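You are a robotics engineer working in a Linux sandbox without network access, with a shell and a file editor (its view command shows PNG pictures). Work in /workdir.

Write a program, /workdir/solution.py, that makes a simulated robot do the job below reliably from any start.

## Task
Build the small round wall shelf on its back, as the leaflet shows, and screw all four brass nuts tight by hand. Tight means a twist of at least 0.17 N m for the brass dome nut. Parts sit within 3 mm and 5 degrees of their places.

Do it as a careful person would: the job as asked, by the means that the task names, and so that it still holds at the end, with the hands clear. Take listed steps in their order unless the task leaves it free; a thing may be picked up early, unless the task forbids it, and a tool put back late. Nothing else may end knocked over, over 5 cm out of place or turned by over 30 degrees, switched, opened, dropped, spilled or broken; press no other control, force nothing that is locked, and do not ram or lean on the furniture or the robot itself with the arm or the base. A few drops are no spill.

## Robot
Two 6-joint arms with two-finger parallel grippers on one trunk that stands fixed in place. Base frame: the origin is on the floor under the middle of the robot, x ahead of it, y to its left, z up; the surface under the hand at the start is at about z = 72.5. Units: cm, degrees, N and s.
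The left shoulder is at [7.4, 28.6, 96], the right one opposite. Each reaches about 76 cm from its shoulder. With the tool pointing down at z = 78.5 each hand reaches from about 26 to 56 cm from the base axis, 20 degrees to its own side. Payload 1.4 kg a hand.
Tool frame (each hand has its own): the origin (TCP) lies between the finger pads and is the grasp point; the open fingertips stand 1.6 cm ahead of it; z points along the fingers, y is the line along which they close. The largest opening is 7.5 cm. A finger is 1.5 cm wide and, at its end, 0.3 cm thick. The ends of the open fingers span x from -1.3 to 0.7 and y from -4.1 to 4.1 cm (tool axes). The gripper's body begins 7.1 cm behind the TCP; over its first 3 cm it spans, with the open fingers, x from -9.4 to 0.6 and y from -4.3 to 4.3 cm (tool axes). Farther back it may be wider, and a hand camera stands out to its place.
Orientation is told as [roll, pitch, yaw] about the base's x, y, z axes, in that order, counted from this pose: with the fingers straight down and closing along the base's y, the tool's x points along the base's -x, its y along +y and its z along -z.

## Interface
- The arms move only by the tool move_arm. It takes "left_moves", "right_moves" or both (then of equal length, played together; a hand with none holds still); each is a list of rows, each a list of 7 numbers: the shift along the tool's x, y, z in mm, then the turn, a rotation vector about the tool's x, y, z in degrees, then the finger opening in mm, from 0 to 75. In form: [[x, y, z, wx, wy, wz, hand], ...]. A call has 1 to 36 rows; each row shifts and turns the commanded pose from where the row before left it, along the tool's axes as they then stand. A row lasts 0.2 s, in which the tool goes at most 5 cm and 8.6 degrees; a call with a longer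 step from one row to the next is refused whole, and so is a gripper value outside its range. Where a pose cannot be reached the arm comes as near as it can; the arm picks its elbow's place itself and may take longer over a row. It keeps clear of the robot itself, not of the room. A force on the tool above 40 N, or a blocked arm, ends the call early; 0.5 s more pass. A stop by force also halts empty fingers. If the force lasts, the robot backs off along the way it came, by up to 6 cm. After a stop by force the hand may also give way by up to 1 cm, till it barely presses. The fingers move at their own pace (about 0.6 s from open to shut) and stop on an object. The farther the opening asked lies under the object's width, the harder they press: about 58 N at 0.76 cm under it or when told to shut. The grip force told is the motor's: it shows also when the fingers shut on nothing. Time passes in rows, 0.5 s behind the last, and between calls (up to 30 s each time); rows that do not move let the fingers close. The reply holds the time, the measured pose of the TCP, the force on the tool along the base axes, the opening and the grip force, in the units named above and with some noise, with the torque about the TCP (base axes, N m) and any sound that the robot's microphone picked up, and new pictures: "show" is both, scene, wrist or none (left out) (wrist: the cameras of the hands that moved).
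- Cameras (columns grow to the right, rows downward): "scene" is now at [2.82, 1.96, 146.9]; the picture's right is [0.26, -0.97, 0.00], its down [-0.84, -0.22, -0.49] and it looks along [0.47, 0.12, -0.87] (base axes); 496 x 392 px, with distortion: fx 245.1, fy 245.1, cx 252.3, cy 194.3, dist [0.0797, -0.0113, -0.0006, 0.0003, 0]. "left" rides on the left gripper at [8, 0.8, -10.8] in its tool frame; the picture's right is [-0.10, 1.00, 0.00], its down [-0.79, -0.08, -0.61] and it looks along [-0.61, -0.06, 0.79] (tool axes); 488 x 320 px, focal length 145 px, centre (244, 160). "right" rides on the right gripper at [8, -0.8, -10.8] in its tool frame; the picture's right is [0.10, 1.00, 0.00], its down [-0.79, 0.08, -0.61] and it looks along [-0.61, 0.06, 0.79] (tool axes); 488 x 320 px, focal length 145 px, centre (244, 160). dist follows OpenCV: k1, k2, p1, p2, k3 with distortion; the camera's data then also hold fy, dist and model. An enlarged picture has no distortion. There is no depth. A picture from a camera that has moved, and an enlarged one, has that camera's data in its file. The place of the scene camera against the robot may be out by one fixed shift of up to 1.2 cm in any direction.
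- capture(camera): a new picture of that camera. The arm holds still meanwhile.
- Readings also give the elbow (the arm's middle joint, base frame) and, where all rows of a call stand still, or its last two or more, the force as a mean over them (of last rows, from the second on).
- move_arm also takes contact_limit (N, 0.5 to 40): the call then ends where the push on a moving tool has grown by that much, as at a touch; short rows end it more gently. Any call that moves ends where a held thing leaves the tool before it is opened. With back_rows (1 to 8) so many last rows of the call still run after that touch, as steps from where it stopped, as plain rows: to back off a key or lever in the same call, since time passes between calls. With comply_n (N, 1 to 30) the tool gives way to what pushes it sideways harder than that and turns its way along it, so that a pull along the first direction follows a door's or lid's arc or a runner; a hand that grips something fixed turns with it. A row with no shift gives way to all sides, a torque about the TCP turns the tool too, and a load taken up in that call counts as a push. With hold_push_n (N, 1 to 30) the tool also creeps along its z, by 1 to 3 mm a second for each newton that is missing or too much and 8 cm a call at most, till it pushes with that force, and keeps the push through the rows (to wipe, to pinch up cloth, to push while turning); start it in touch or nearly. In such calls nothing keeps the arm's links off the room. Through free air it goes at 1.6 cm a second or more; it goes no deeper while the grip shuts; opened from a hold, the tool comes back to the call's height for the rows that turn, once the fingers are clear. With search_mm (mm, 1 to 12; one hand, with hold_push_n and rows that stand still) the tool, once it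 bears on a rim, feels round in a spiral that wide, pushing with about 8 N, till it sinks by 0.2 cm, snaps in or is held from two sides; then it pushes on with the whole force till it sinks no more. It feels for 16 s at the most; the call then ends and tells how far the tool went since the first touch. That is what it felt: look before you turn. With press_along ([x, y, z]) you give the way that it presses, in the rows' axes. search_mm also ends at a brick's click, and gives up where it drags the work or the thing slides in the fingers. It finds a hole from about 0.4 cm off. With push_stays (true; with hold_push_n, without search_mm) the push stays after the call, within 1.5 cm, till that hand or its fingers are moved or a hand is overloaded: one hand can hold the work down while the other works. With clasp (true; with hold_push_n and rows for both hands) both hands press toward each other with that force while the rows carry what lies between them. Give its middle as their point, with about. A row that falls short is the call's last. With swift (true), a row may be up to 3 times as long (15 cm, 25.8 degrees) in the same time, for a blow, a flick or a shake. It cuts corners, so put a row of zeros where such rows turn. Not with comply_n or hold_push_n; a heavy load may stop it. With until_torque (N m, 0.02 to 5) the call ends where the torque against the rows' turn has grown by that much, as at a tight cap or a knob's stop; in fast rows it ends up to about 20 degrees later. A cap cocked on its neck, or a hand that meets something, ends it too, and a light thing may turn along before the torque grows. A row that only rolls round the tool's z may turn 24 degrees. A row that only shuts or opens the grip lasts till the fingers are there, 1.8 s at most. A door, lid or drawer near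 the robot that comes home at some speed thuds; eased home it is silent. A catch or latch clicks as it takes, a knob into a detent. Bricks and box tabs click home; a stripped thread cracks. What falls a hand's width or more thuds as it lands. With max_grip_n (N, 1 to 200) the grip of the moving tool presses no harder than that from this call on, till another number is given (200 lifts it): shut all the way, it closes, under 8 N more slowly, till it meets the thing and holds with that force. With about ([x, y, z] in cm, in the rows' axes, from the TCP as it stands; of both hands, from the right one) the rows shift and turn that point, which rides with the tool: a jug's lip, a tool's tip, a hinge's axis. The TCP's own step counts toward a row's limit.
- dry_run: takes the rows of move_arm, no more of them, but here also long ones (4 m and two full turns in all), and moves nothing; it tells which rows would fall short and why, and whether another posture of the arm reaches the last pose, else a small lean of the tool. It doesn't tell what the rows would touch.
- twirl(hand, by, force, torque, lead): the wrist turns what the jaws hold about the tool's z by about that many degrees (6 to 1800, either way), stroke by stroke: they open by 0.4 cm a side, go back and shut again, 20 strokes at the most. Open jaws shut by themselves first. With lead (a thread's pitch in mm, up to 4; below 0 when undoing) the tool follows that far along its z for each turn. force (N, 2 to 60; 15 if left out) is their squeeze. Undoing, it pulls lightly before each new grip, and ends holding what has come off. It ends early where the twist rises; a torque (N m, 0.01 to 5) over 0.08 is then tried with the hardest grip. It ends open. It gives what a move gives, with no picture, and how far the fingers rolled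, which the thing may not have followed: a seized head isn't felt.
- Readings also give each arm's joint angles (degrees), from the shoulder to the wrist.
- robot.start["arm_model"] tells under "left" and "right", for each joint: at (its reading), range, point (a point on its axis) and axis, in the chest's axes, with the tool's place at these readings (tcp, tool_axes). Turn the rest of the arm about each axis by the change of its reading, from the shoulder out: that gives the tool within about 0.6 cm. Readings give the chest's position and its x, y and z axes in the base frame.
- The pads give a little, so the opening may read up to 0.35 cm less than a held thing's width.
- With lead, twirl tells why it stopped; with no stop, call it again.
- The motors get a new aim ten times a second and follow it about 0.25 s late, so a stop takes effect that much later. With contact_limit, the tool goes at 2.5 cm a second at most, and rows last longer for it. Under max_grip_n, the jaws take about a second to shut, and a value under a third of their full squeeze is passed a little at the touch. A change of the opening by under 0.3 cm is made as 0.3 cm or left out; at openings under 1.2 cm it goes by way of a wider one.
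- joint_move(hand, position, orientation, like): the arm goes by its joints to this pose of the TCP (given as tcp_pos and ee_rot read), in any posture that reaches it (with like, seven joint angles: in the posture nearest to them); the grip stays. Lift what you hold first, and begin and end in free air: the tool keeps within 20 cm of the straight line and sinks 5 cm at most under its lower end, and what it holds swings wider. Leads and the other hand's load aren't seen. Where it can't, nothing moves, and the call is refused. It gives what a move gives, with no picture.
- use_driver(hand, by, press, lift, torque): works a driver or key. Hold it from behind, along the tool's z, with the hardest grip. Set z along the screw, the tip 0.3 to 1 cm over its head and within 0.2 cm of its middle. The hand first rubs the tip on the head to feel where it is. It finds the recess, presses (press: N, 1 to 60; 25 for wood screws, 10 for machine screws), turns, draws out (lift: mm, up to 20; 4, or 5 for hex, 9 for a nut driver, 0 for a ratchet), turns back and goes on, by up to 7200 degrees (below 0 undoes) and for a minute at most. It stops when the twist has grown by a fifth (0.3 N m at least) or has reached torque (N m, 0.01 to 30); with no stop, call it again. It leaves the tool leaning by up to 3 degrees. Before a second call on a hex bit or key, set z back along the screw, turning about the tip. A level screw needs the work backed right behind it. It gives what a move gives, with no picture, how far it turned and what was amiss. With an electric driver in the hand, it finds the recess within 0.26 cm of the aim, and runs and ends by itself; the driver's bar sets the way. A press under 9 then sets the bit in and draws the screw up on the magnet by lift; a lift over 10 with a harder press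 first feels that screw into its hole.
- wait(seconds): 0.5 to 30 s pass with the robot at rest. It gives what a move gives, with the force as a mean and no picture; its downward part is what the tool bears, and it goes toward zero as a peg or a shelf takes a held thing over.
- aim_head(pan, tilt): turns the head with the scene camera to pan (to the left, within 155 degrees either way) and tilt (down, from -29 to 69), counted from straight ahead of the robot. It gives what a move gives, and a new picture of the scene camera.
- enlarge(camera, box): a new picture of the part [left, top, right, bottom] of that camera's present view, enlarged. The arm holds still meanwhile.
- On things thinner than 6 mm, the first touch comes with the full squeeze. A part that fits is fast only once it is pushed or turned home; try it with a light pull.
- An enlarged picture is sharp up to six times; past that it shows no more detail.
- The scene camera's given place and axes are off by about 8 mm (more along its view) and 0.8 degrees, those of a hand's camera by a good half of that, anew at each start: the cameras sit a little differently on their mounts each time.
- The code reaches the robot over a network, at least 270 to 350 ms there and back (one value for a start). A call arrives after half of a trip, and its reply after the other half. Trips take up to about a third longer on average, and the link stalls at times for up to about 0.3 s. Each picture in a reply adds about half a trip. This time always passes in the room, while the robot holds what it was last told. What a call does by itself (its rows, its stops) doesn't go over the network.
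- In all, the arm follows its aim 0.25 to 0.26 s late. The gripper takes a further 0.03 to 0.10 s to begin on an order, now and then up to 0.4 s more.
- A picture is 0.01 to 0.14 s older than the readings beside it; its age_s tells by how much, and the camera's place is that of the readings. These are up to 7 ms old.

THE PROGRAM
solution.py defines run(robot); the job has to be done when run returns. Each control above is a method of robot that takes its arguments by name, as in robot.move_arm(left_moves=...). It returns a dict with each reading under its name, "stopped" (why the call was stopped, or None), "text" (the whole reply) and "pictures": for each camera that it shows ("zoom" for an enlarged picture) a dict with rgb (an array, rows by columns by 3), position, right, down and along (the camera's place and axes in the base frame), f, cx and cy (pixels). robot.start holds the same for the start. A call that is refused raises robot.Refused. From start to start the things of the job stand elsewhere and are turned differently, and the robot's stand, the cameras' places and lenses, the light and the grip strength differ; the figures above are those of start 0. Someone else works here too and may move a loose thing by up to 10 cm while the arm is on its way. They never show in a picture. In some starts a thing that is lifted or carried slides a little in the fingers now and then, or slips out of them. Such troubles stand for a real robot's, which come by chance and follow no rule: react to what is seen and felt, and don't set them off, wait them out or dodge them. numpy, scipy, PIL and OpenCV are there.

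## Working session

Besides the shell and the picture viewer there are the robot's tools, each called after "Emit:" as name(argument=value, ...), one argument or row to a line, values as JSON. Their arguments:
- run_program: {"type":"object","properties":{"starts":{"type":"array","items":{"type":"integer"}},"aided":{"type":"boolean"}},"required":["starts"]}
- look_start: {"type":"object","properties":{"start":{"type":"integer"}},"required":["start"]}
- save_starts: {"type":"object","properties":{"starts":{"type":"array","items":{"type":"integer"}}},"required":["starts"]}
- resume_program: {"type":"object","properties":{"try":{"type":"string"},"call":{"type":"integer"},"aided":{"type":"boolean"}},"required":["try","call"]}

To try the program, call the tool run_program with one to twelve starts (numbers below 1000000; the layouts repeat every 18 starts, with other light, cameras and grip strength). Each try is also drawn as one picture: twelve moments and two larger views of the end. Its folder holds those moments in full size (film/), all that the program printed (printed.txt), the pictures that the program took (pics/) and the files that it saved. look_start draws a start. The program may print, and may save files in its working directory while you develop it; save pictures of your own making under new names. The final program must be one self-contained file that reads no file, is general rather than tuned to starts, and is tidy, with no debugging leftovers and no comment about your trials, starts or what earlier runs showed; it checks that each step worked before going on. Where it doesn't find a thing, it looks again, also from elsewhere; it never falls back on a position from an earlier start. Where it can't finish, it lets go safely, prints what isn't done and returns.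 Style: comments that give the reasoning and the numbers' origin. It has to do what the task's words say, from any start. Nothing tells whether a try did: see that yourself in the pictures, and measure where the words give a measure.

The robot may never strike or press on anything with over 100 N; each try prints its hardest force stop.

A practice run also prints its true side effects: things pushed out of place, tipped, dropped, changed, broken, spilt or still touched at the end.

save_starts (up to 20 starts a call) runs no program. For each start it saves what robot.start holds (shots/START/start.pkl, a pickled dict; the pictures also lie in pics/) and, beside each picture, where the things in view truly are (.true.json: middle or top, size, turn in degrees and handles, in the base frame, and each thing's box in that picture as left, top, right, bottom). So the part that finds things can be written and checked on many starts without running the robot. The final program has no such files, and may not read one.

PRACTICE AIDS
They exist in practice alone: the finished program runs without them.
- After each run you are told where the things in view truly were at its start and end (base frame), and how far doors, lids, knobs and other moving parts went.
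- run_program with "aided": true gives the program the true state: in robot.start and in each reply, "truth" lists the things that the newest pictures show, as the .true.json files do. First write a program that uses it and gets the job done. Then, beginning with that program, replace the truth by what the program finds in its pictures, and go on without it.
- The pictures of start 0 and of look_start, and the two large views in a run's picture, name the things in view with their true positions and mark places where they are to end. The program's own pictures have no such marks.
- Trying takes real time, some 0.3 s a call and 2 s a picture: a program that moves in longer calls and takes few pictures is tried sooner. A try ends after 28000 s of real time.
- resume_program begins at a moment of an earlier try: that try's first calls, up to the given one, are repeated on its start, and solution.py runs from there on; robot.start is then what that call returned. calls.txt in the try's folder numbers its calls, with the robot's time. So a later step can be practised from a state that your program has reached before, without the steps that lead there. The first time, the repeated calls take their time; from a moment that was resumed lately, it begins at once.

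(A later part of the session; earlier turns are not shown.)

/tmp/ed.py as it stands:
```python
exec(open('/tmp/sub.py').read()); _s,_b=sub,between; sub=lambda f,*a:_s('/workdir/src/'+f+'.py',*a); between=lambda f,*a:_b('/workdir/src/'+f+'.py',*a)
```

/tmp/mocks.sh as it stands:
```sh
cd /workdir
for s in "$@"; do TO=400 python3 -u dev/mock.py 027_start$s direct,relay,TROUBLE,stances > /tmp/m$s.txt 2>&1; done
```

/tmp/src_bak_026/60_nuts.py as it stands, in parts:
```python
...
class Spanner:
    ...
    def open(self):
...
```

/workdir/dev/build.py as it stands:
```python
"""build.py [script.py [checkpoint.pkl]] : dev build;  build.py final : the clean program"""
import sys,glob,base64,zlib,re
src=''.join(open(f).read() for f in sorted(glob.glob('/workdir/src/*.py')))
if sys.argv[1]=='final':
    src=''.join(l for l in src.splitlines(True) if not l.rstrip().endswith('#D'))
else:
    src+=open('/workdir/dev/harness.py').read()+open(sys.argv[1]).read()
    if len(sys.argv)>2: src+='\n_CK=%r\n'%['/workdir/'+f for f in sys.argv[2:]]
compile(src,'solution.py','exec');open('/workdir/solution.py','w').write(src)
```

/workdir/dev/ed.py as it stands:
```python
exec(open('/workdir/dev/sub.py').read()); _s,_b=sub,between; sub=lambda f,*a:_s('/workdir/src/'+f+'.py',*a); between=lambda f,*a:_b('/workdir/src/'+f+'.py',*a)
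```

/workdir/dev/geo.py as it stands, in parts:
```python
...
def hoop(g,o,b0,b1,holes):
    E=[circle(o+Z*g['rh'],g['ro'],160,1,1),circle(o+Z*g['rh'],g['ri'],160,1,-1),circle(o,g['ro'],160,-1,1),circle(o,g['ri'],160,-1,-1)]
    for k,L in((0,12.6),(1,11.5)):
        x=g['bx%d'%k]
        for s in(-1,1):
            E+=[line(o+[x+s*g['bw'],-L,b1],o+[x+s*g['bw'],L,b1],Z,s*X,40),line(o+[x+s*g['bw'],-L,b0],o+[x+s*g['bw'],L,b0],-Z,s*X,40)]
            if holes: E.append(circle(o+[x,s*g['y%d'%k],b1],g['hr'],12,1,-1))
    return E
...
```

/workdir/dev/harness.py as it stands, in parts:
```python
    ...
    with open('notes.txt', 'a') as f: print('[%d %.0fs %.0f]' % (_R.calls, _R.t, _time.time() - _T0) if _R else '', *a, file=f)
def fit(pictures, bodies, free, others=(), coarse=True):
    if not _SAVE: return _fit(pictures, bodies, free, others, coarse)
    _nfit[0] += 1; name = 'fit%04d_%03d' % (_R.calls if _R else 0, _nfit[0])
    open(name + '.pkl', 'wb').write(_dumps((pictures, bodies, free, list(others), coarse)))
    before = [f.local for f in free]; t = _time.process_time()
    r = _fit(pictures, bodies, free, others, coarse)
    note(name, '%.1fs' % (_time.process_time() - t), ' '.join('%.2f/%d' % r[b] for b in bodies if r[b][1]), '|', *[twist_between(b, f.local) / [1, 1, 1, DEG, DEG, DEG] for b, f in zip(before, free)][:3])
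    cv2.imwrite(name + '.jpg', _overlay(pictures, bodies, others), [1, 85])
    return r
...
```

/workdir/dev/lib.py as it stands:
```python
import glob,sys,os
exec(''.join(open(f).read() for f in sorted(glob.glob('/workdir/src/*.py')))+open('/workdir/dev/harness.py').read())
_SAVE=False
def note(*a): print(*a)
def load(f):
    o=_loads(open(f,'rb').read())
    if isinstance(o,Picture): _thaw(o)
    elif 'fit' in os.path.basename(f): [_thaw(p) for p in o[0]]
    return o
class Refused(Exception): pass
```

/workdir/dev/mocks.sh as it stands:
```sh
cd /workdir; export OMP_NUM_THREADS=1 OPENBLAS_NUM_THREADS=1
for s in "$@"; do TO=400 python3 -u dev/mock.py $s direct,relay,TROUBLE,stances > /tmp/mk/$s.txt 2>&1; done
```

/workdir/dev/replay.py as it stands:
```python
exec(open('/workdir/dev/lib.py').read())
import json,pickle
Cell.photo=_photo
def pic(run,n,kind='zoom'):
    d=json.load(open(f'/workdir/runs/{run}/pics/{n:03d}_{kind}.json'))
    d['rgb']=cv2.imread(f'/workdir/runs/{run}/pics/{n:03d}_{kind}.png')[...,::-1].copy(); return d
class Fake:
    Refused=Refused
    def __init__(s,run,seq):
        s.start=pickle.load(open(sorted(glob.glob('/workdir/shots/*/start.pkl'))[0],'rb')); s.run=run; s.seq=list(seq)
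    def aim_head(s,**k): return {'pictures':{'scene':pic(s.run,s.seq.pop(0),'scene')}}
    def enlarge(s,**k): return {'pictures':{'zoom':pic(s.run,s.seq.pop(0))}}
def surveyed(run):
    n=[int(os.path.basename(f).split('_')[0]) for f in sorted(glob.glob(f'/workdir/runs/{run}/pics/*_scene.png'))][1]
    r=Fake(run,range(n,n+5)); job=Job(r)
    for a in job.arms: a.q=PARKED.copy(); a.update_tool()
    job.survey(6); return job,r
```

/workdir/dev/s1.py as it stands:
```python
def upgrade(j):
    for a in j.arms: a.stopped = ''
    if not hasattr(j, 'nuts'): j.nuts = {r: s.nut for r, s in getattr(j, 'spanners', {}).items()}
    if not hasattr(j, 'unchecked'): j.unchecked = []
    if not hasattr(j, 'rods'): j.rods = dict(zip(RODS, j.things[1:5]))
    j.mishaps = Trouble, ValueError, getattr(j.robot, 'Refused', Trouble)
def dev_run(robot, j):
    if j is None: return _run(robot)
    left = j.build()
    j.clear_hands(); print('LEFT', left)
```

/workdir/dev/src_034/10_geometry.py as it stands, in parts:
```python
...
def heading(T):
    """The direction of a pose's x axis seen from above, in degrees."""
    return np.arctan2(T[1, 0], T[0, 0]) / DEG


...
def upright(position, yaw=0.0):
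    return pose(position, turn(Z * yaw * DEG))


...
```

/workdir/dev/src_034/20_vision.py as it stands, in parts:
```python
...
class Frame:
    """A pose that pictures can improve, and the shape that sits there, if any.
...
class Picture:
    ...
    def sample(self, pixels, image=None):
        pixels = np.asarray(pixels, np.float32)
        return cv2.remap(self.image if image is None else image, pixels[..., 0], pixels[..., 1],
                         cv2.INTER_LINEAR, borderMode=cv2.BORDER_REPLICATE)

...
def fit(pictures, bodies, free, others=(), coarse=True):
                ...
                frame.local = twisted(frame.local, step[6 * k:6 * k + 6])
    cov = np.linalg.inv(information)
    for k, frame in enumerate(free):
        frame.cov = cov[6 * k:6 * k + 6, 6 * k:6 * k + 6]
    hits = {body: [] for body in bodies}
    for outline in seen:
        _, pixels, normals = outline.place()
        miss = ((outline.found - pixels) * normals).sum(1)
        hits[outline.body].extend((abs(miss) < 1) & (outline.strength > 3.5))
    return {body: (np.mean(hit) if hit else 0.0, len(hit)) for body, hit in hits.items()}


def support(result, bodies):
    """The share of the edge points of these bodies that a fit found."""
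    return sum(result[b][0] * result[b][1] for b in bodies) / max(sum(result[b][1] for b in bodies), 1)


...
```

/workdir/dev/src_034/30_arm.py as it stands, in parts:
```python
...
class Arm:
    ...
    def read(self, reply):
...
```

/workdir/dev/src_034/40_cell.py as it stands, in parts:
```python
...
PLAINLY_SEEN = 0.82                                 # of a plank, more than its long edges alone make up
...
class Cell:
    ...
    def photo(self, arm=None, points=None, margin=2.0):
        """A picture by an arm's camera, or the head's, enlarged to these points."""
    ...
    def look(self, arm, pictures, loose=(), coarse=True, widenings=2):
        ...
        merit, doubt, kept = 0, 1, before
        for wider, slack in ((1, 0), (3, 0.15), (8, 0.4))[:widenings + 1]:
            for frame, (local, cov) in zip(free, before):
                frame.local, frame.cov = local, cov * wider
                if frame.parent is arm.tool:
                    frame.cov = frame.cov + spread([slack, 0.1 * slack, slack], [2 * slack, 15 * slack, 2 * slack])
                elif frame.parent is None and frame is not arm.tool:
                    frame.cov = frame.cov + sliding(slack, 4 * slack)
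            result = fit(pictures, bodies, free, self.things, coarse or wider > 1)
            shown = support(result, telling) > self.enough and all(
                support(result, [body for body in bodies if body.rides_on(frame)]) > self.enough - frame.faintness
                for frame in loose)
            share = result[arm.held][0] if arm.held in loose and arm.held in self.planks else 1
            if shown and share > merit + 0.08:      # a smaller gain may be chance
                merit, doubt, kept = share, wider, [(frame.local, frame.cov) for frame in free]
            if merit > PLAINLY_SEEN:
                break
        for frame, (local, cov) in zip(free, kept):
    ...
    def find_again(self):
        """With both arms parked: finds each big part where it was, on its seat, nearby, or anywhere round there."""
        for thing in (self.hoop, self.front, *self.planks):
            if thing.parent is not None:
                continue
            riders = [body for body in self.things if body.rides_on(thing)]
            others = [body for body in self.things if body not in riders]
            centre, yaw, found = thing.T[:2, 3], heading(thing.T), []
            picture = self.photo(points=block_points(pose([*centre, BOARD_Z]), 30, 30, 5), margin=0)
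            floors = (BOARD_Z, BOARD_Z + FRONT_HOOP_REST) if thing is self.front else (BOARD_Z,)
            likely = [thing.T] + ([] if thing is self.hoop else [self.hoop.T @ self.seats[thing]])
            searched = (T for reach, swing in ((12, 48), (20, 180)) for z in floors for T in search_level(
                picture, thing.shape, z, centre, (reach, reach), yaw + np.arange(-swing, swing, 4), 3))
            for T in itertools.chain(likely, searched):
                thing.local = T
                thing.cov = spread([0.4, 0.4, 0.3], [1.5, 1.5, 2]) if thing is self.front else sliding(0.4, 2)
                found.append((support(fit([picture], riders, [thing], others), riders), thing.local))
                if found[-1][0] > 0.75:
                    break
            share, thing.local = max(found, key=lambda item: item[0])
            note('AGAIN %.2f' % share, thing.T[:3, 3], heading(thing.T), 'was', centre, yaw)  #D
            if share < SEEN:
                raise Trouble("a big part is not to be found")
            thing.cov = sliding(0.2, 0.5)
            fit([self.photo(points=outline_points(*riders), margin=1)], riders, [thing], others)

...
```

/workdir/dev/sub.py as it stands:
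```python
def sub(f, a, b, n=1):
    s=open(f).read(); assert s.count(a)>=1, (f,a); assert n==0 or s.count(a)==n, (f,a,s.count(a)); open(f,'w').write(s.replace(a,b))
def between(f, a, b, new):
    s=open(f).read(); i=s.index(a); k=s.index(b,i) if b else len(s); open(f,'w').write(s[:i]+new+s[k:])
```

View /workdir/dev/m.png

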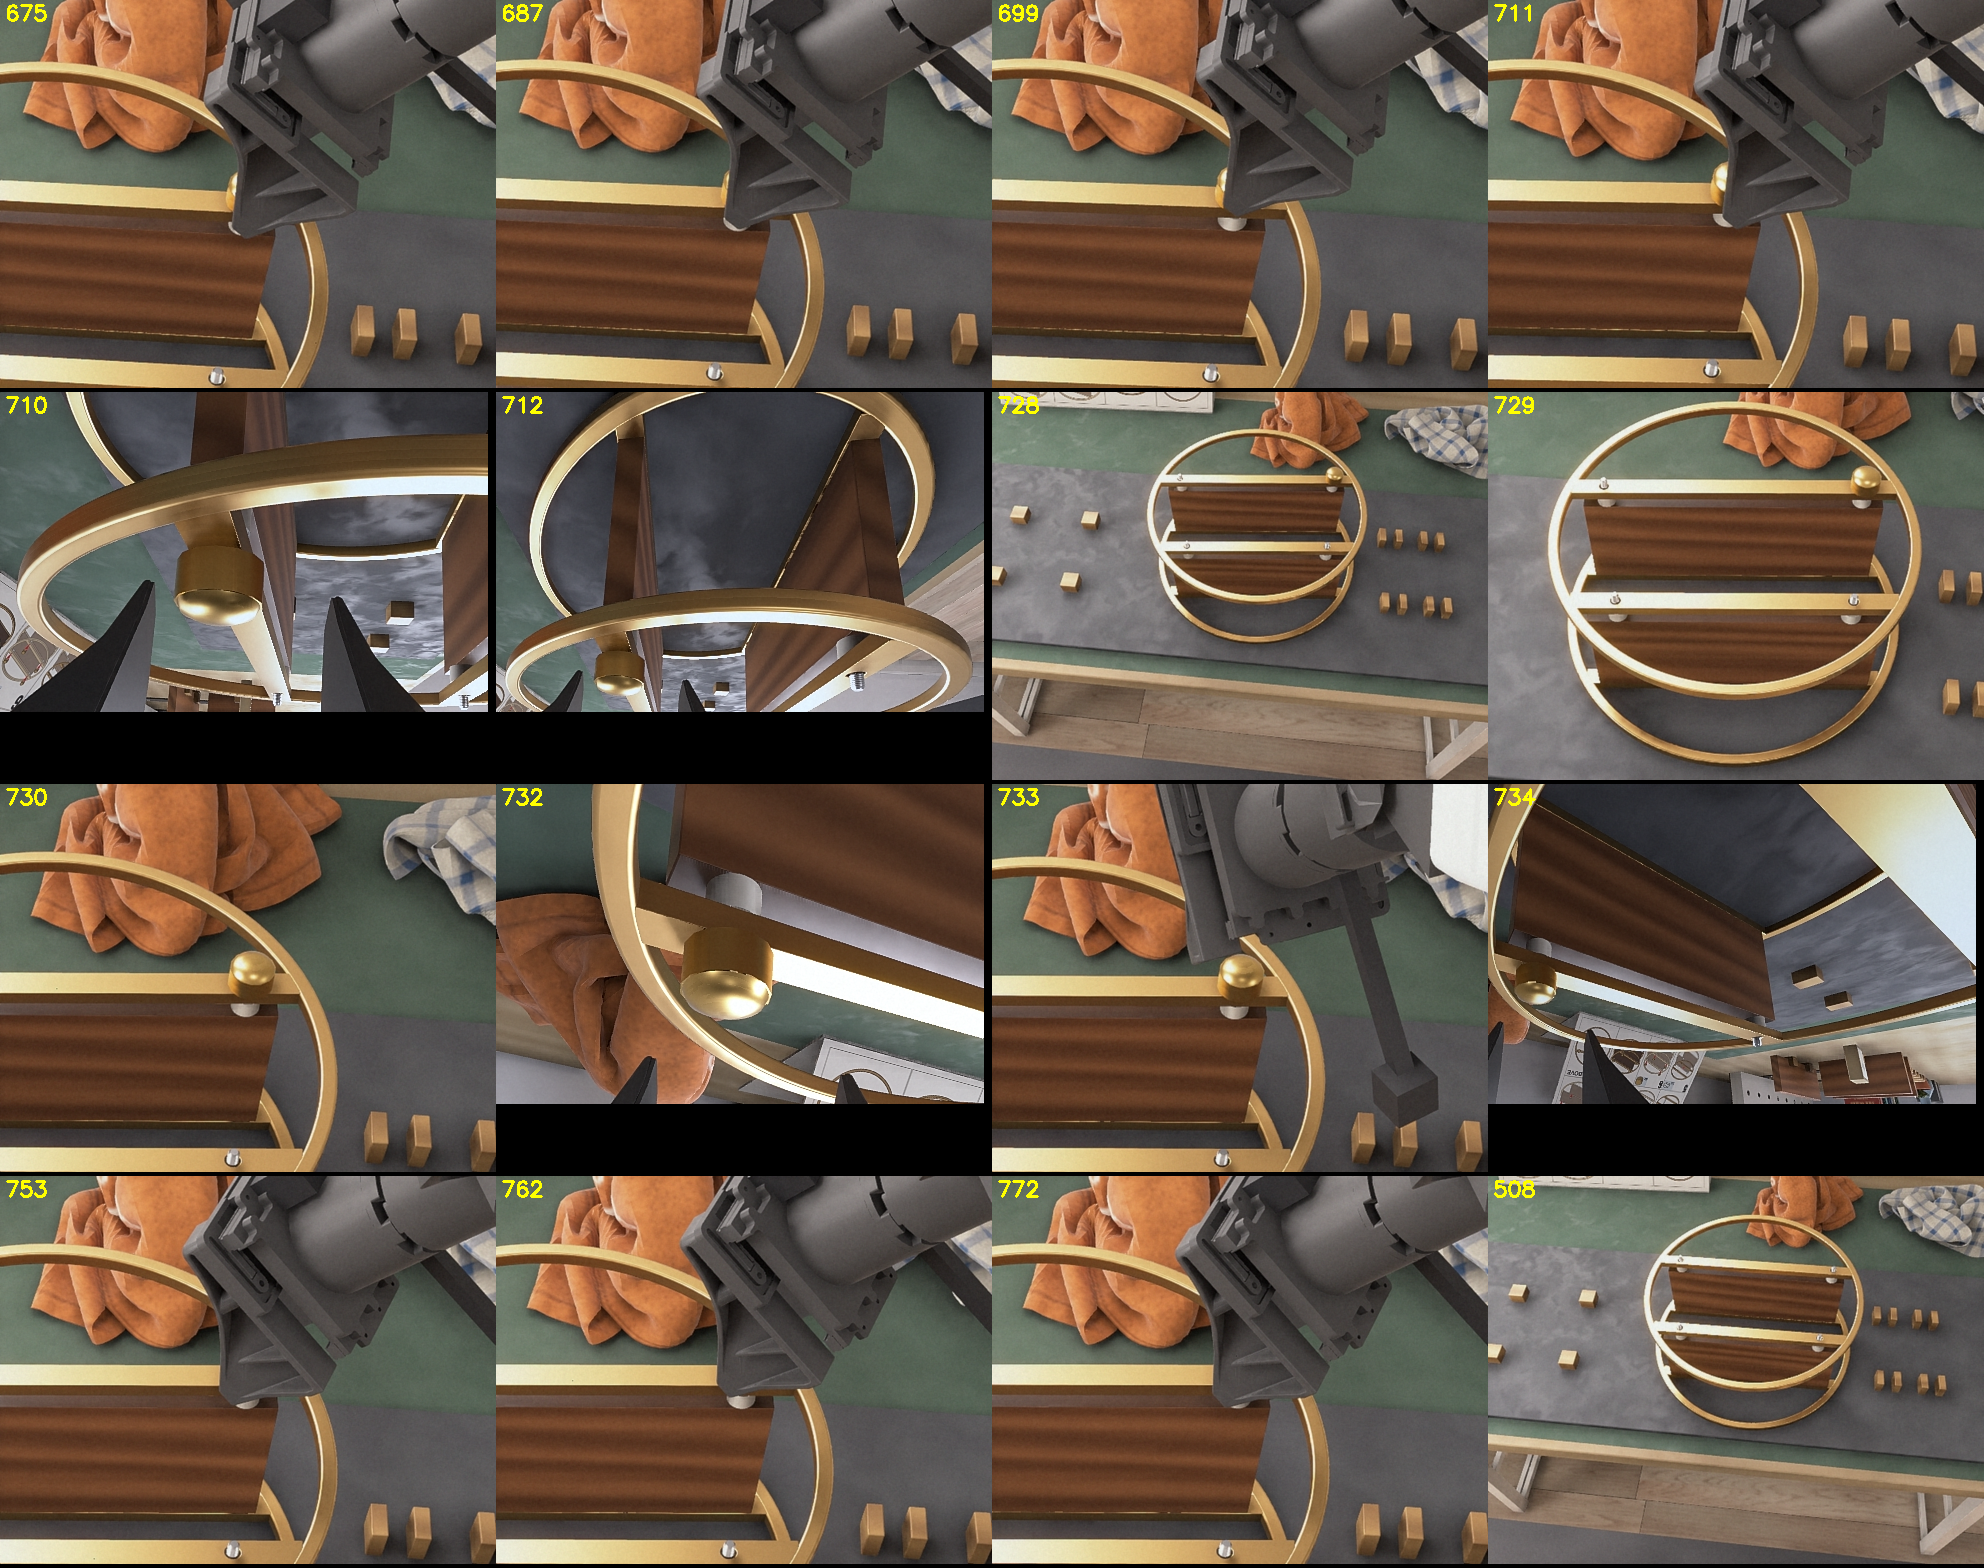

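```bash
cd /workdir; python3 - <<'E'
exec(open('/workdir/dev/ed.py').read())
sub('20_vision','''def fit(pictures, bodies, free, others=(), coarse=True):
    """Moves the free frames till the bodies' edges lie on the pictures' edges.

    `others` only hide things. Returns for each body the share of its edge points
    that found an edge within a pixel, and how many points there were.
    """''','''def fit(pictures, bodies, free, others=(), coarse=True, glare=0.0):
    """Moves the free frames till the bodies' edges lie on the pictures' edges.

    `others` only hide things. Returns for each body the share of its edge points that found an edge within
    a pixel, and how many points there were. A point where the picture is burnt white counts for `glare`.
    """''')
sub('20_vision','''        hits[outline.body].extend((abs(miss) < 1) & (outline.strength > 3.5))
''','''        burnt = outline.picture.sample(pixels[None])[0].min(1) > 245
        hits[outline.body].extend(np.where((abs(miss) < 1) & (outline.strength > 3.5), 1, glare * burnt))
''')
sub('40_cell','''            result = fit(pictures, bodies, free, self.things, coarse or wider > 1)
''','''            # No edge can show in glare, so it speaks neither for nor against a fit.
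            result = fit(pictures, bodies, free, self.things, coarse or wider > 1, glare=0.5)
''')
sub('40_cell','''        for thing in (self.hoop, self.front, *self.planks):
            if thing.parent is not None:
                continue
''','''        for thing, twin in (*itertools.permutations((self.hoop, self.front)), *itertools.permutations(self.planks)):
            if thing.parent is not None:
                continue
''')
sub('40_cell','''yaw + np.arange(-swing, swing, 4), 3))''','''yaw + np.arange(-swing, swing, 4), 5))''')
sub('40_cell','''                found.append((support(fit([picture], riders, [thing], others), riders), thing.local))
                if found[-1][0] > 0.75:
                    break
''','''                share = support(fit([picture], riders, [thing], others), riders)
                # The two planks look much alike, and so do the hoops: none may be found where its twin is.
                found.append((share if np.linalg.norm((thing.T - twin.T)[:3, 3]) > 4 else 0, thing.local))
                if found[-1][0] > (PLAINLY_SEEN if thing in self.planks else 0.75):
                    break
''')
s=open('dev/harness.py').read()
s=s.replace("def fit(pictures, bodies, free, others=(), coarse=True):","def fit(pictures, bodies, free, others=(), coarse=True, glare=0.0):").replace("_fit(pictures, bodies, free, others, coarse)","_fit(pictures, bodies, free, others, coarse, glare)")
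open('dev/harness.py','w').write(s)
E
cat > dev/t128.py <<'E'
exec(open('/workdir/dev/replay.py').read())
job,r=surveyed('035_start128')
long_,short=job.planks
T0=long_.T; S0=short.T; H0=job.hoop.T; F0=job.front.T; rng=np.random.default_rng(1)
print('planks apart',np.linalg.norm((T0-S0)[:3,3]))
import builtins
pics=sorted(int(os.path.basename(f).split('_')[0]) for f in glob.glob('/workdir/runs/035_start128/pics/*.png'))
print([p for p in pics if 50<p<70])
r.seq=[60]; picture=job.photo()
job.photo=lambda *a,**k: picture
job.hoop.parent=job.front.parent=Frame(np.eye(4))
for k in range(14):
    long_.local=upright(T0[:3,3]+[*rng.normal(0,.6+k/4,2),3],heading(T0)+rng.uniform(-2.5,2.5)+180*(k%2)); short.local=S0
    t=_time.time(); job.find_again()
    print('   ->',(long_.T-T0)[:2,3].round(1),(short.T-S0)[:2,3].round(1),'%.1fs'%(_time.time()-t))
E
python3 dev/t128.py 2>&1 | grep -v AGAIN | tail -20
```

```text
planks apart 6.487483357236829
[56, 57, 58, 59, 60, 61, 62, 64, 67, 68]
   -> [ 0.2 -0. ] [-0. -0.] 0.7s
   -> [ 0.2 -0. ] [-0. -0.] 0.6s
   -> [ 0.2 -0. ] [-0. -0.] 0.6s
   -> [ 0.2 -0. ] [-0. -0.] 0.6s
   -> [ 0.2 -0. ] [-0. -0.] 0.6s
   -> [ 0.2 -0. ] [-0. -0.] 0.5s
   -> [ 0.2 -0. ] [-0. -0.] 0.5s
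   -> [ 0.2 -0. ] [-0. -0.] 3.5s
   -> [ 0.2 -0. ] [-0. -0.] 0.6s
   -> [ 0.2 -0. ] [-0. -0.] 0.6s
   -> [ 0.2 -0. ] [-0. -0.] 0.6s
   -> [ 0.2 -0. ] [-0. -0.] 0.6s
   -> [ 0.2 -0. ] [-0. -0.] 0.6s
   -> [ 0.2 -0. ] [-0. -0.] 0.8s
```

```bash
cd /workdir; rm -rf runs/031_* ; df -h . | tail -1; python3 dev/build.py dev/s1.py; mkdir -p /tmp/mk; (sh dev/mocks.sh 5 1 & sh dev/mocks.sh 0 11 & wait); tail -n 3 /tmp/mk/5.txt /tmp/mk/0.txt; python3 dev/build.py dev/s1.py
```

```text
/dev/vda        252G   25G   57G  31% /
==> /tmp/mk/5.txt <==
   stances right (0, -1) {15: (21, 35, 120), 20: (14, 35, 150), 25: (17, 35, 150), 30: (19, 35, 150), 35: (22, 35, 150), 40: (24, 35, 150)}
the last check of the nuts 62s
LEFT [] least camera room 1.6796513345959774 ('left', array([69.43, 65.96, 61.36, 24.43, 90.4 ,  0.01]), array([ 22.42, -11.45,  79.21]))

==> /tmp/mk/0.txt <==
   stances right (0, -1) {25: (26, 32, 90), 30: (23, 32, 120), 35: (26, 32, 120), 40: (28, 32, 120)}
the last check of the nuts 63s
LEFT [] least camera room 2.20833207056177 ('right', array([ 39.46,  24.53, 139.48,  -7.84,  91.2 ,   0.05]), array([ 21.72, -18.32,  80.99]))
```

Emit:
run_program(
  starts=[125,127,128,95],
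)

```text
start 125: the program ran to its end; ended at 3308 s after 1636 calls; force stops 0; side effects: none; picture: runs/036_start125/film.png
truly, at the start (base frame, cm): front hoop middle [45.5, 43.0, 75.6], turned -90.0 degrees; long drilled plank middle [45.5, -18.5, 78.4], turned 180.0 degrees; short drilled plank middle [45.5, -12.0, 78.4], turned 180.0 degrees; white spacer middle [52.1, -24.3, 73.9], turned 90.0 degrees; white spacer middle [30.6, -25.8, 73.9], turned -121.0 degrees; brass dome nut middle [31.4, -30.4, 74.2], turned 49.0 degrees; brass dome nut middle [39.0, -23.5, 74.2], turned 62.0 degrees; brass dome nut middle [49.0, -30.5, 74.2], turned 90.0 degrees; brass dome nut middle [56.0, -30.5, 74.2], turned 90.0 degrees; back hoop middle [45.5, 9.0, 80.2], turned -90.0 degrees; hoop shelf job board middle [45.5, 13.0, 74.0], turned -90.0 degrees
truly, at the end (base frame, cm): front hoop middle [45.1, 9.0, 85.7], turned -89.0 degrees; long drilled plank middle [50.1, 9.0, 79.3], turned -90.0 degrees; short drilled plank middle [38.1, 9.0, 79.3], turned -90.0 degrees; white spacer middle [38.2, -0.5, 84.8], turned -88.0 degrees; white spacer middle [50.2, -2.1, 84.8], turned 103.0 degrees; brass dome nut middle [50.1, 20.2, 87.0], turned -156.0 degrees; brass dome nut middle [38.2, -0.4, 87.0], turned 104.0 degrees; brass dome nut middle [50.2, -2.2, 87.0], turned 169.0 degrees; brass dome nut middle [38.1, 18.4, 87.0], turned -131.0 degrees
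the near right spacer: it does not go over the rods' tips
The shelf is built and its four nuts are tight.

start 127: the program ran to its end; ended at 3073 s after 1503 calls; force stops 0; side effects: none; picture: runs/036_start127/film.png
truly, at the start (base frame, cm): front hoop middle [50.5, 38.0, 75.6], turned -90.0 degrees; long drilled plank middle [50.5, -23.5, 78.4], turned 180.0 degrees; short drilled plank middle [50.5, -17.0, 78.4], turned 180.0 degrees; white spacer middle [34.3, -35.4, 73.9], turned 166.0 degrees; white spacer middle [59.3, -29.6, 73.9], turned -21.0 degrees; white spacer middle [39.9, -27.5, 73.9], turned -7.0 degrees; white spacer middle [43.2, -29.9, 73.9], turned -178.0 degrees; brass dome nut middle [41.4, -33.5, 74.2], turned -86.0 degrees; brass dome nut middle [49.7, -35.2, 74.2], turned -176.0 degrees; brass dome nut middle [54.0, -35.5, 74.2], turned 90.0 degrees; brass dome nut middle [60.7, -33.7, 74.2], turned 61.0 degrees; back hoop middle [50.5, 4.0, 80.2], turned -90.0 degrees; hoop shelf job board middle [50.5, 8.0, 74.0], turned -90.0 degrees
truly, at the end (base frame, cm): front hoop middle [50.6, 3.5, 85.7], turned -93.0 degrees; long drilled plank middle [55.6, 3.3, 79.3], turned -93.0 degrees; short drilled plank middle [43.5, 3.7, 79.3], turned -93.0 degrees; white spacer middle [43.1, -5.5, 84.8], turned -155.0 degrees; white spacer middle [56.0, 14.5, 84.8], turned 38.0 degrees; white spacer middle [55.1, -7.9, 84.8], turned 3.0 degrees; white spacer middle [44.1, 13.2, 84.8], turned -128.0 degrees; brass dome nut middle [43.2, -5.6, 87.0], turned 29.0 degrees; brass dome nut middle [44.0, 13.2, 87.0], turned -44.0 degrees; brass dome nut middle [56.1, 14.5, 87.0], turned -173.0 degrees; brass dome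 nut middle [55.1, -7.9, 87.0], turned 134.0 degrees
The shelf is built and its four nuts are tight.

start 128: the program ran to its end; ended at 3404 s after 1616 calls; force stops 0; side effects: none; picture: runs/036_start128/film.png
truly, at the start (base frame, cm): front hoop middle [50.5, 38.0, 75.6], turned -90.0 degrees; long drilled plank middle [50.5, -23.5, 78.4], turned 180.0 degrees; short drilled plank middle [50.5, -17.0, 78.4], turned 180.0 degrees; white spacer middle [31.9, -25.1, 73.2], turned -87.0 degrees; white spacer middle [39.5, -26.5, 73.9], turned 134.0 degrees; brass dome nut middle [40.0, -35.5, 74.2], turned 90.0 degrees; brass dome nut middle [47.0, -35.5, 74.2], turned 90.0 degrees; brass dome nut middle [54.0, -35.5, 74.2], turned 90.0 degrees; brass dome nut middle [58.7, -34.7, 74.2], turned -133.0 degrees; back hoop middle [50.5, 4.0, 80.2], turned -90.0 degrees; hoop shelf job board middle [50.5, 8.0, 74.0], turned -90.0 degrees
truly, at the end (base frame, cm): front hoop middle [50.3, 4.0, 85.7], turned -92.0 degrees; long drilled plank middle [55.2, 3.9, 79.3], turned -92.0 degrees; short drilled plank middle [43.3, 4.2, 79.3], turned -92.0 degrees; white spacer middle [43.6, 13.6, 84.8], turned -179.0 degrees; white spacer middle [43.0, -5.1, 84.8], turned 10.0 degrees; white spacer middle [55.7, 15.0, 84.8], turned -174.0 degrees; white spacer middle [55.0, -7.3, 84.8], turned 107.0 degrees; brass dome nut middle [43.0, -5.2, 87.0], turned -172.0 degrees; brass dome nut middle [55.6, 15.1, 87.0], turned -172.0 degrees; brass dome nut middle [55.0, -7.3, 87.0], turned 168.0 degrees; brass dome nut middle [43.6, 13.6, 87.0], turned 1.0 degrees
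The shelf is built and its four nuts are tight.

start 95: the program ran to its end; ended at 2907 s after 1432 calls; force stops 0; side effects: none; picture: runs/036_start95/film.png
truly, at the start (base frame, cm): front hoop middle [40.5, 43.0, 75.6], turned -90.0 degrees; long drilled plank middle [40.5, -18.5, 78.4], turned 180.0 degrees; short drilled plank middle [40.5, -12.0, 78.4], turned 180.0 degrees; white spacer middle [38.5, -21.8, 73.9], turned 164.0 degrees; white spacer middle [55.2, -25.6, 73.9], turned 83.0 degrees; white spacer middle [34.9, -22.2, 73.9], turned 129.0 degrees; white spacer middle [32.6, -31.4, 73.9], turned 113.0 degrees; brass dome nut middle [26.4, -24.4, 74.2], turned 126.0 degrees; brass dome nut middle [38.9, -26.5, 74.2], turned 107.0 degrees; brass dome nut middle [44.0, -30.5, 74.2], turned 90.0 degrees; brass dome nut middle [51.0, -30.5, 74.2], turned 90.0 degrees; back hoop middle [40.5, 9.0, 80.2], turned -90.0 degrees; hoop shelf job board middle [40.5, 13.0, 74.0], turned -90.0 degrees; orange t-shirt middle [71.8, 2.4, 75.7], its own corners (two of the hem, then the upper outer ends) [[63.9, 2.0, 72.6], [71.1, 2.8, 72.6], [76.7, -7.4, 72.6], [66.3, 10.1, 72.6]], the middle of its top edge [80.2, 0.2, 73.0], 21% lying open
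truly, at the end (base frame, cm): front hoop middle [40.2, 8.9, 85.7], turned -91.0 degrees; long drilled plank middle [45.2, 8.9, 79.3], turned -91.0 degrees; short drilled plank middle [33.2, 9.0, 79.3], turned -92.0 degrees; white spacer middle [33.0, -0.3, 84.8], turned -158.0 degrees; white spacer middle [45.0, -2.3, 84.8], turned 110.0 degrees; white spacer middle [45.5, 20.1, 84.8], turned -126.0 degrees; brass dome nut middle [45.5, 20.0, 87.0], turned -100.0 degrees; brass dome nut middle [33.0, -0.3, 87.0], turned -127.0 degrees; brass dome nut middle [33.4, 18.5, 87.0], turned -83.0 degrees; brass dome nut middle [45.0, -2.4, 87.0], turned -159.0 degrees
The shelf is built and its four nuts are tight.
```

```bash
cd /workdir; df -h . | tail -1; ls runs | tail -6; for s in 125 127 128 95; do echo "== $s"; grep -E "TROUBLE|AGAIN|SNAG|CHECKPOINT" runs/036_start$s/notes.txt | cut -c1-170 | head -50; done
```

```text
/dev/vda        252G   29G   53G  35% /
035_start128
035_start129
036_start125
036_start127
036_start128
036_start95
== 125
[17 22s 24] CHECKPOINT survey
[21 36s 31] CHECKPOINT the check of the left arm
[26 50s 40] CHECKPOINT the check of the right arm
[87 141s 164] CHECKPOINT the long plank
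[150 241s 296] CHECKPOINT the short plank
[204 326s 382] CHECKPOINT the far right spacer
[240 389s 445] SNAG 0
[253 404s 470] SNAG 0
[272 428s 510] SNAG 0
[290 451s 555] SNAG 0
[308 473s 593] SNAG 0
[327 497s 632] SNAG 0
[346 522s 682] SNAG 0
[379 563s 753] SNAG 0
[395 583s 796] SNAG 0
[412 604s 841] SNAG 0
[416 607s 850] TROUBLE the near right spacer Trouble("it does not go over the rods' tips") 
[423 627s 867] AGAIN 0.96 [45.76 10.04 73.37] 0.7230260654773095 was [45.78 10.04] 0.7043473070169843
[425 627s 868] AGAIN 0.98 [45.52 44.05 75.21] 0.49822275060522614 was [45.54 44.05] 0.5223476848625327
[471 709s 957] SNAG 0.8572816380658139
[491 739s 1030] SNAG 0.8782974344646703
[517 777s 1127] SNAG 0.901714380207622
[543 815s 1248] SNAG 0.8990467656154237
[566 843s 1340] CHECKPOINT the near right spacer
[616 934s 1509] CHECKPOINT the far left spacer
[690 1087s 1730] CHECKPOINT the near left spacer
[757 1211s 1973] CHECKPOINT the front hoop
[1001 1759s 3066] CHECKPOINT the far right nut
[1197 2229s 3982] CHECKPOINT the near right nut
[1397 2721s 4846] CHECKPOINT the far left nut
[1577 3183s 5658] CHECKPOINT the near left nut
[1634 3298s 5793] CHECKPOINT the last check of the nuts
== 127
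[17 21s 23] CHECKPOINT survey
[21 34s 30] CHECKPOINT the check of the left arm
[26 49s 39] CHECKPOINT the check of the right arm
[70 117s 125] CHECKPOINT the long plank
[125 200s 225] CHECKPOINT the short plank
[176 277s 308] CHECKPOINT the far right spacer
[227 352s 396] CHECKPOINT the near right spacer
[313 490s 545] CHECKPOINT the far left spacer
[377 616s 689] CHECKPOINT the near left spacer
[440 737s 879] CHECKPOINT the front hoop
[735 1359s 2210] CHECKPOINT the far right nut
[917 1789s 3208] CHECKPOINT the near right nut
[1220 2436s 4345] CHECKPOINT the far left nut
[1444 2956s 5307] CHECKPOINT the near left nut
[1501 3063s 5430] CHECKPOINT the last check of the nuts
== 128
[17 22s 22] CHECKPOINT survey
[21 36s 29] CHECKPOINT the check of the left arm
[26 51s 37] CHECKPOINT the check of the right arm
[89 155s 168] SNAG 0.7979736580136461
[124 205s 253] CHECKPOINT the long plank
[179 294s 347] CHECKPOINT the short plank
[247 422s 513] CHECKPOINT the far right spacer
[300 507s 630] CHECKPOINT the near right spacer
[368 631s 760] CHECKPOINT the far left spacer
[435 770s 898] CHECKPOINT the near left spacer
[489 864s 1080] CHECKPOINT the front hoop
[520 921s 1161] SNAG 0
[539 947s 1222] SNAG 0
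[814 1550s 2589] CHECKPOINT the far right nut
[1020 2045s 3621] CHECKPOINT the near right nut
[1341 2735s 4809] CHECKPOINT the far left nut
[1558 3280s 5786] CHECKPOINT the near left nut
[1614 3393s 5928] CHECKPOINT the last check of the nuts
== 95
[17 21s 22] CHECKPOINT survey
[21 35s 28] CHECKPOINT the check of the left arm
[26 49s 37] CHECKPOINT the check of the right arm
[122 187s 235] CHECKPOINT the long plank
[171 263s 322] SNAG 0
[210 314s 407] CHECKPOINT the short plank
[250 379s 465] SNAG 0
[277 410s 518] CHECKPOINT the far right spacer
[324 482s 614] CHECKPOINT the near right spacer
[399 615s 760] CHECKPOINT the far left spacer
[442 684s 837] CHECKPOINT the near left spacer
[540 852s 1086] CHECKPOINT the front hoop
[727 1290s 2145] CHECKPOINT the far right nut
[928 1758s 3207] CHECKPOINT the near right nut
[1152 2268s 4207] CHECKPOINT the far left nut
[1371 2782s 5093] CHECKPOINT the near left nut
[1430 2897s 5236] CHECKPOINT the last check of the nuts
```

```bash
cd /workdir; awk -F'[][ ]' '$2>=222 && $2<=330' runs/036_start125/notes.txt | grep -v -E "settle|step |loose" | cut -c1-230 | head -90
```

```text
[222 364s 412] travel right [43.12 23.37 92.42 37.24 88.72 -0.02] room 2.6
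[226 370s 418] fit0226_110 0.7s 0.75/1874 0.46/49 0.70/151 0.70/38 0.56/568 0.98/189 0.67/325 0.73/608 0.81/1109 0.58/102 0.73/112 | [ 0.05 -0.11  0.15  0.08  0.04 -0.32] [ 0.04  0.01 -0.08  0.11 -0.19 -0.04] [ 0.02  0.01 -0.   -0
[231 378s 426] fit0231_111 0.3s 0.93/974 0.69/60 0.90/10 0.54/231 0.85/46 0.57/250 0.67/334 0.87/679 0.69/31 0.65/67 | [-0.11  0.09  0.02  0.05  0.08  0.17] [ 0.    0.   -0.02  0.01  0.01 -0.  ] [ 0.   -0.   -0.   -0.   -0.    0.0
[234 381s 429] fit0234_112 0.3s 0.94/964 0.67/3 0.65/60 0.62/8 0.77/229 0.87/46 0.57/251 0.71/341 0.89/655 0.66/34 0.66/59 | [ 0.   -0.    0.02 -0.03 -0.03 -0.01] [-0.    0.    0.01  0.02 -0.09 -0.01] [ 0.  0. -0.  0. -0. -0.]
[234 381s 429] pre [ 0.01  0.04 -0.07  0.03  0.77  0.77] bias [-0.22 -0.58  0.22 -0.32 -0.15 -0.08]
[237 385s 435] fit0237_113 0.3s 0.93/951 0.78/38 1.00/6 0.55/208 1.00/25 0.60/244 0.71/319 0.86/649 0.56/33 0.69/59 | [ 0.02  0.01  0.06  0.04 -0.08 -0.01] [ 0.01 -0.   -0.01  0.04  0.03 -0.01] [-0.    0.   -0.   -0.   -0.   -0.01
[237 385s 435] DIP to 0.8 push 0 [-0.24] rel [ 0.01 -0.03  0.11 -1.01 -0.76] lack [-0.01  1.29 -0.    0.01  0.   -0.01]
[240 389s 445] fit0240_114 0.3s 0.91/954 0.67/3 0.76/41 0.83/6 0.55/209 1.00/25 0.61/244 0.66/326 0.85/647 0.61/33 0.69/59 | [-0.    0.01  0.02  0.01 -0.01  0.  ] [ 0.01 -0.   -0.01  0.02  0.04 -0.01] [ 0. -0. -0. -0. -0.  0.]
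[240 389s 445] DIP to 0.8 push 2 [-0.24] rel [ 0.01 -0.04  0.07 -1.   -0.77] lack [ 0.02  1.36  0.    0.02 -0.    0.01]
[240 389s 445] SNAG 0
[244 392s 451] fit0244_115 0.6s 0.76/1908 0.85/13 0.68/73 0.71/7 0.59/327 0.94/157 0.55/253 0.71/569 0.82/1066 0.56/104 0.70/117 | [-0.02 -0.05 -0.07 -0.11  0.09 -0.02] [ 0.01 -0.   -0.02  0.05  0.03 -0.02] [ 0.   -0.   -0.   -0. 
[247 396s 454] fit0247_116 0.3s 0.88/954 0.86/7 0.74/46 1.00/4 0.54/220 1.00/24 0.59/246 0.64/337 0.86/647 0.59/39 0.68/60 | [-0.01  0.01  0.01  0.01  0.01  0.01] [ 0.01 -0.   -0.01  0.03  0.04 -0.01] [-0.    0.   -0.   -0.   -0. 
[247 396s 455] pre [0.01 0.02 0.1  0.19 0.6  1.26] bias [-0.24 -0.54  0.27 -0.47 -0.15 -0.19]
[250 400s 461] fit0250_117 0.3s 0.88/949 0.83/6 0.72/41 0.25/4 0.56/211 1.00/25 0.60/245 0.67/327 0.84/646 0.62/37 0.68/60 | [ 0.05  0.01  0.09  0.09 -0.12 -0.04] [ 0.01  0.   -0.01  0.04  0.03 -0.01] [ 0.  0. -0. -0. -0.  0.]
[250 400s 461] DIP to 0.8 push 0 [-0.27] rel [-0.01 -0.03  0.01 -0.89 -1.24] lack [-0.03  1.3   0.   -0.02  0.02  0.03]
[253 404s 469] fit0253_118 0.3s 0.91/955 0.83/6 0.70/47 0.67/3 0.55/217 0.96/24 0.58/242 0.69/335 0.87/649 0.58/37 0.70/60 | [ 0.01 -0.02  0.   -0.01 -0.01 -0.03] [ 0.   -0.    0.    0.01  0.02 -0.  ] [ 0. -0. -0. -0. -0. -0.]
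[253 404s 470] DIP to 0.8 push 2 [-0.26] rel [-0.   -0.01 -0.01 -0.91 -1.25] lack [-0.04  1.39  0.05  0.02 -0.02 -0.02]
[253 404s 470] SNAG 0
[257 408s 478] fit0257_119 0.6s 0.76/1897 0.80/15 0.71/82 0.50/3 0.58/341 0.94/154 0.54/255 0.72/572 0.81/1061 0.56/105 0.71/118 | [-0.02 -0.05 -0.06 -0.09  0.1  -0.02] [ 0.    0.   -0.01  0.03  0.02 -0.01] [ 0.   -0.   -0.   -0. 
[266 420s 494] fit0266_120 0.3s 0.87/963 0.61/14 0.77/57 0.55/237 0.89/45 0.54/246 0.68/352 0.86/627 0.61/41 0.67/61 | [-0.02  0.    0.02  0.04  0.04 -0.01] [-0.   -0.    0.    0.02  0.02 -0.01] [ 0.   -0.   -0.   -0.   -0.    0.0
[266 420s 494] pre [0.   0.01 0.08 0.18 0.79 1.93] bias [-0.25 -0.48  0.29 -0.08 -0.19 -0.21]
[269 424s 501] fit0269_121 0.3s 0.89/961 0.67/12 0.75/54 0.56/229 1.00/24 0.55/242 0.69/347 0.87/623 0.62/41 0.70/60 | [ 0.04  0.02  0.08  0.1  -0.11 -0.04] [-0.   -0.    0.01  0.    0.01 -0.  ] [-0.  0. -0. -0. -0.  0.]
[269 424s 501] DIP to 0.8 push 0 [-0.27] rel [ 0.1   0.02  0.09 -1.09 -1.92] lack [-0.02  1.36 -0.04  0.01  0.01  0.04]
[272 428s 510] fit0272_122 0.3s 0.88/962 0.69/13 0.70/57 0.55/236 0.89/45 0.51/244 0.70/352 0.85/627 0.61/41 0.68/60 | [ 0.   -0.    0.01  0.   -0.   -0.01] [-0.   -0.    0.    0.01  0.   -0.  ] [ 0. -0. -0. -0. -0.  0.]
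[272 428s 510] DIP to 0.8 push 2 [-0.28] rel [ 0.11  0.02  0.09 -1.1  -1.92] lack [-0.    1.42  0.01  0.01  0.   -0.  ]
[272 428s 510] SNAG 0
[276 431s 517] fit0276_123 0.6s 0.74/1904 0.75/22 0.71/97 0.57/370 0.92/154 0.55/258 0.71/585 0.81/1038 0.59/109 0.69/116 | [-0.01 -0.02 -0.03 -0.04  0.05  0.01] [-0.    0.   -0.    0.02  0.   -0.01] [ 0.   -0.   -0.   -0.   -0.  
[284 443s 537] fit0284_124 0.3s 0.91/966 0.76/52 0.88/8 0.55/223 1.00/24 0.60/247 0.68/322 0.89/667 0.62/32 0.71/61 | [-0.05  0.03  0.01 -0.01  0.02  0.02] [ 0.01  0.   -0.    0.01  0.01 -0.  ] [-0.   -0.   -0.   -0.   -0.    0.03
[284 443s 537] pre [ 0.03 -0.01  0.09 -0.08  0.31  0.56] bias [-0.26 -0.47  0.35  0.6  -0.59  0.06]
[287 447s 547] fit0287_125 0.3s 0.93/958 0.71/49 1.00/8 0.60/215 1.00/24 0.58/246 0.72/314 0.90/666 0.63/31 0.73/60 | [ 0.04  0.02  0.07  0.05 -0.12 -0.01] [ 0.   -0.    0.   -0.01  0.02  0.  ] [ 0.  0. -0. -0. -0. -0.]
[287 447s 547] DIP to 0.8 push 0 [-0.27] rel [-0.07  0.09  0.34 -0.58 -0.59] lack [-0.    1.38 -0.05  0.    0.04 -0.05]
[290 451s 555] fit0290_126 0.3s 0.93/964 0.73/50 1.00/8 0.63/218 0.92/24 0.59/246 0.75/319 0.89/667 0.62/32 0.72/60 | [-0.    0.    0.01 -0.01 -0.02 -0.  ] [ 0.   -0.    0.   -0.    0.02  0.  ] [ 0.    0.   -0.   -0.   -0.    0.01
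[290 451s 555] DIP to 0.8 push 2 [-0.27] rel [-0.06  0.08  0.35 -0.54 -0.6 ] lack [ 0.03  1.42 -0.    0.01  0.05  0.02]
[290 451s 555] SNAG 0
[294 454s 563] fit0294_127 0.6s 0.79/1844 0.56/9 0.66/81 1.00/7 0.59/338 0.98/139 0.58/256 0.69/556 0.84/1076 0.59/100 0.70/119 | [-0.06 -0.04 -0.04 -0.1   0.14 -0.  ] [ 0.    0.   -0.01  0.02 -0.   -0.01] [-0.  0. -0. -0. -0. -0.
[302 465s 577] fit0302_128 0.3s 0.91/965 0.80/10 0.71/52 0.56/229 0.91/45 0.57/254 0.72/344 0.89/641 0.62/41 0.68/59 | [ 0.01  0.01  0.02  0.04 -0.04 -0.04] [ 0.   -0.    0.    0.    0.01 -0.  ] [ 0. -0. -0. -0. -0.  0.]
[302 465s 577] pre [-0.   -0.01  0.06  0.22  0.42  1.63] bias [-0.24 -0.43  0.41 -0.34 -0.22 -0.  ]
[305 469s 584] fit0305_129 0.3s 0.93/937 0.88/8 0.80/48 0.53/224 1.00/24 0.61/249 0.72/338 0.86/634 0.59/40 0.68/60 | [ 0.02  0.02  0.07  0.06 -0.08  0.01] [ 0.    0.   -0.    0.01  0.01 -0.  ] [ 0.    0.   -0.   -0.   -0.   -0.01
[305 469s 584] DIP to 0.8 push 0 [-0.27] rel [ 0.06 -0.05  0.08 -0.76 -1.62] lack [ 0.02  1.37 -0.08  0.12  0.02  0.  ]
[308 473s 593] fit0308_130 0.3s 0.94/903 0.80/10 0.76/49 0.64/231 0.89/45 0.57/254 0.72/347 0.91/640 0.67/41 0.67/61 | [-0.01  0.01  0.02 -0.   -0.02  0.03] [ 0.   -0.    0.    0.01  0.02 -0.  ] [ 0.  0. -0. -0. -0.  0.]
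[308 473s 593] DIP to 0.8 push 2 [-0.27] rel [ 0.06 -0.05  0.11 -0.76 -1.64] lack [ 0.04  1.43 -0.03  0.05  0.03 -0.02]
[308 473s 593] SNAG 0
[312 477s 600] fit0312_131 0.7s 0.76/1764 0.79/19 0.69/87 0.55/356 0.96/152 0.57/263 0.75/581 0.83/1051 0.57/109 0.70/119 | [-0.01 -0.06 -0.06 -0.07  0.09 -0.05] [-0.    0.   -0.    0.01  0.03 -0.  ] [-0.   -0.    0.   -0.   -0.  
[321 490s 614] fit0321_132 0.3s 0.93/890 0.75/4 0.73/58 1.00/5 0.53/236 0.89/45 0.56/252 0.73/336 0.89/654 0.61/35 0.71/60 | [ 0.01 -0.01  0.    0.01 -0.   -0.03] [ 0.   -0.    0.   -0.01  0.03  0.  ] [-0.   -0.   -0.   -0.   -0. 
[321 490s 614] pre [ 0.01  0.02  0.09 -0.09  0.47  1.09] bias [-0.28 -0.41  0.49  0.01 -0.22 -0.16]
[324 494s 622] fit0324_133 0.3s 0.94/861 0.75/4 0.66/58 1.00/4 0.55/233 0.93/46 0.56/252 0.83/334 0.90/652 0.63/35 0.71/60 | [ 0.02  0.01  0.05  0.06 -0.06 -0.02] [-0.   -0.    0.   -0.01  0.03  0.  ] [ 0.  0. -0. -0. -0.  0.]
[324 494s 622] DIP to 0.8 push 0 [-0.25] rel [ 0.11  0.1   0.34 -0.74 -1.06] lack [-0.    1.28  0.08 -0.02  0.01  0.05]
[327 497s 632] fit0327_134 0.3s 0.93/836 0.75/4 0.72/60 1.00/4 0.55/233 0.89/46 0.61/248 0.79/332 0.85/655 0.59/35 0.70/61 | [ 0.04 -0.02  0.02  0.02 -0.03 -0.06] [ 0.    0.   -0.    0.01  0.03 -0.01] [-0.    0.01 -0.   -0.   -0. 
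[327 497s 632] DIP to 0.8 push 2 [-0.26] rel [ 0.12  0.12  0.33 -0.75 -1.08] lack [-0.07  1.37  0.01  0.02 -0.01 -0.03]
[327 497s 632] SNAG 0
```

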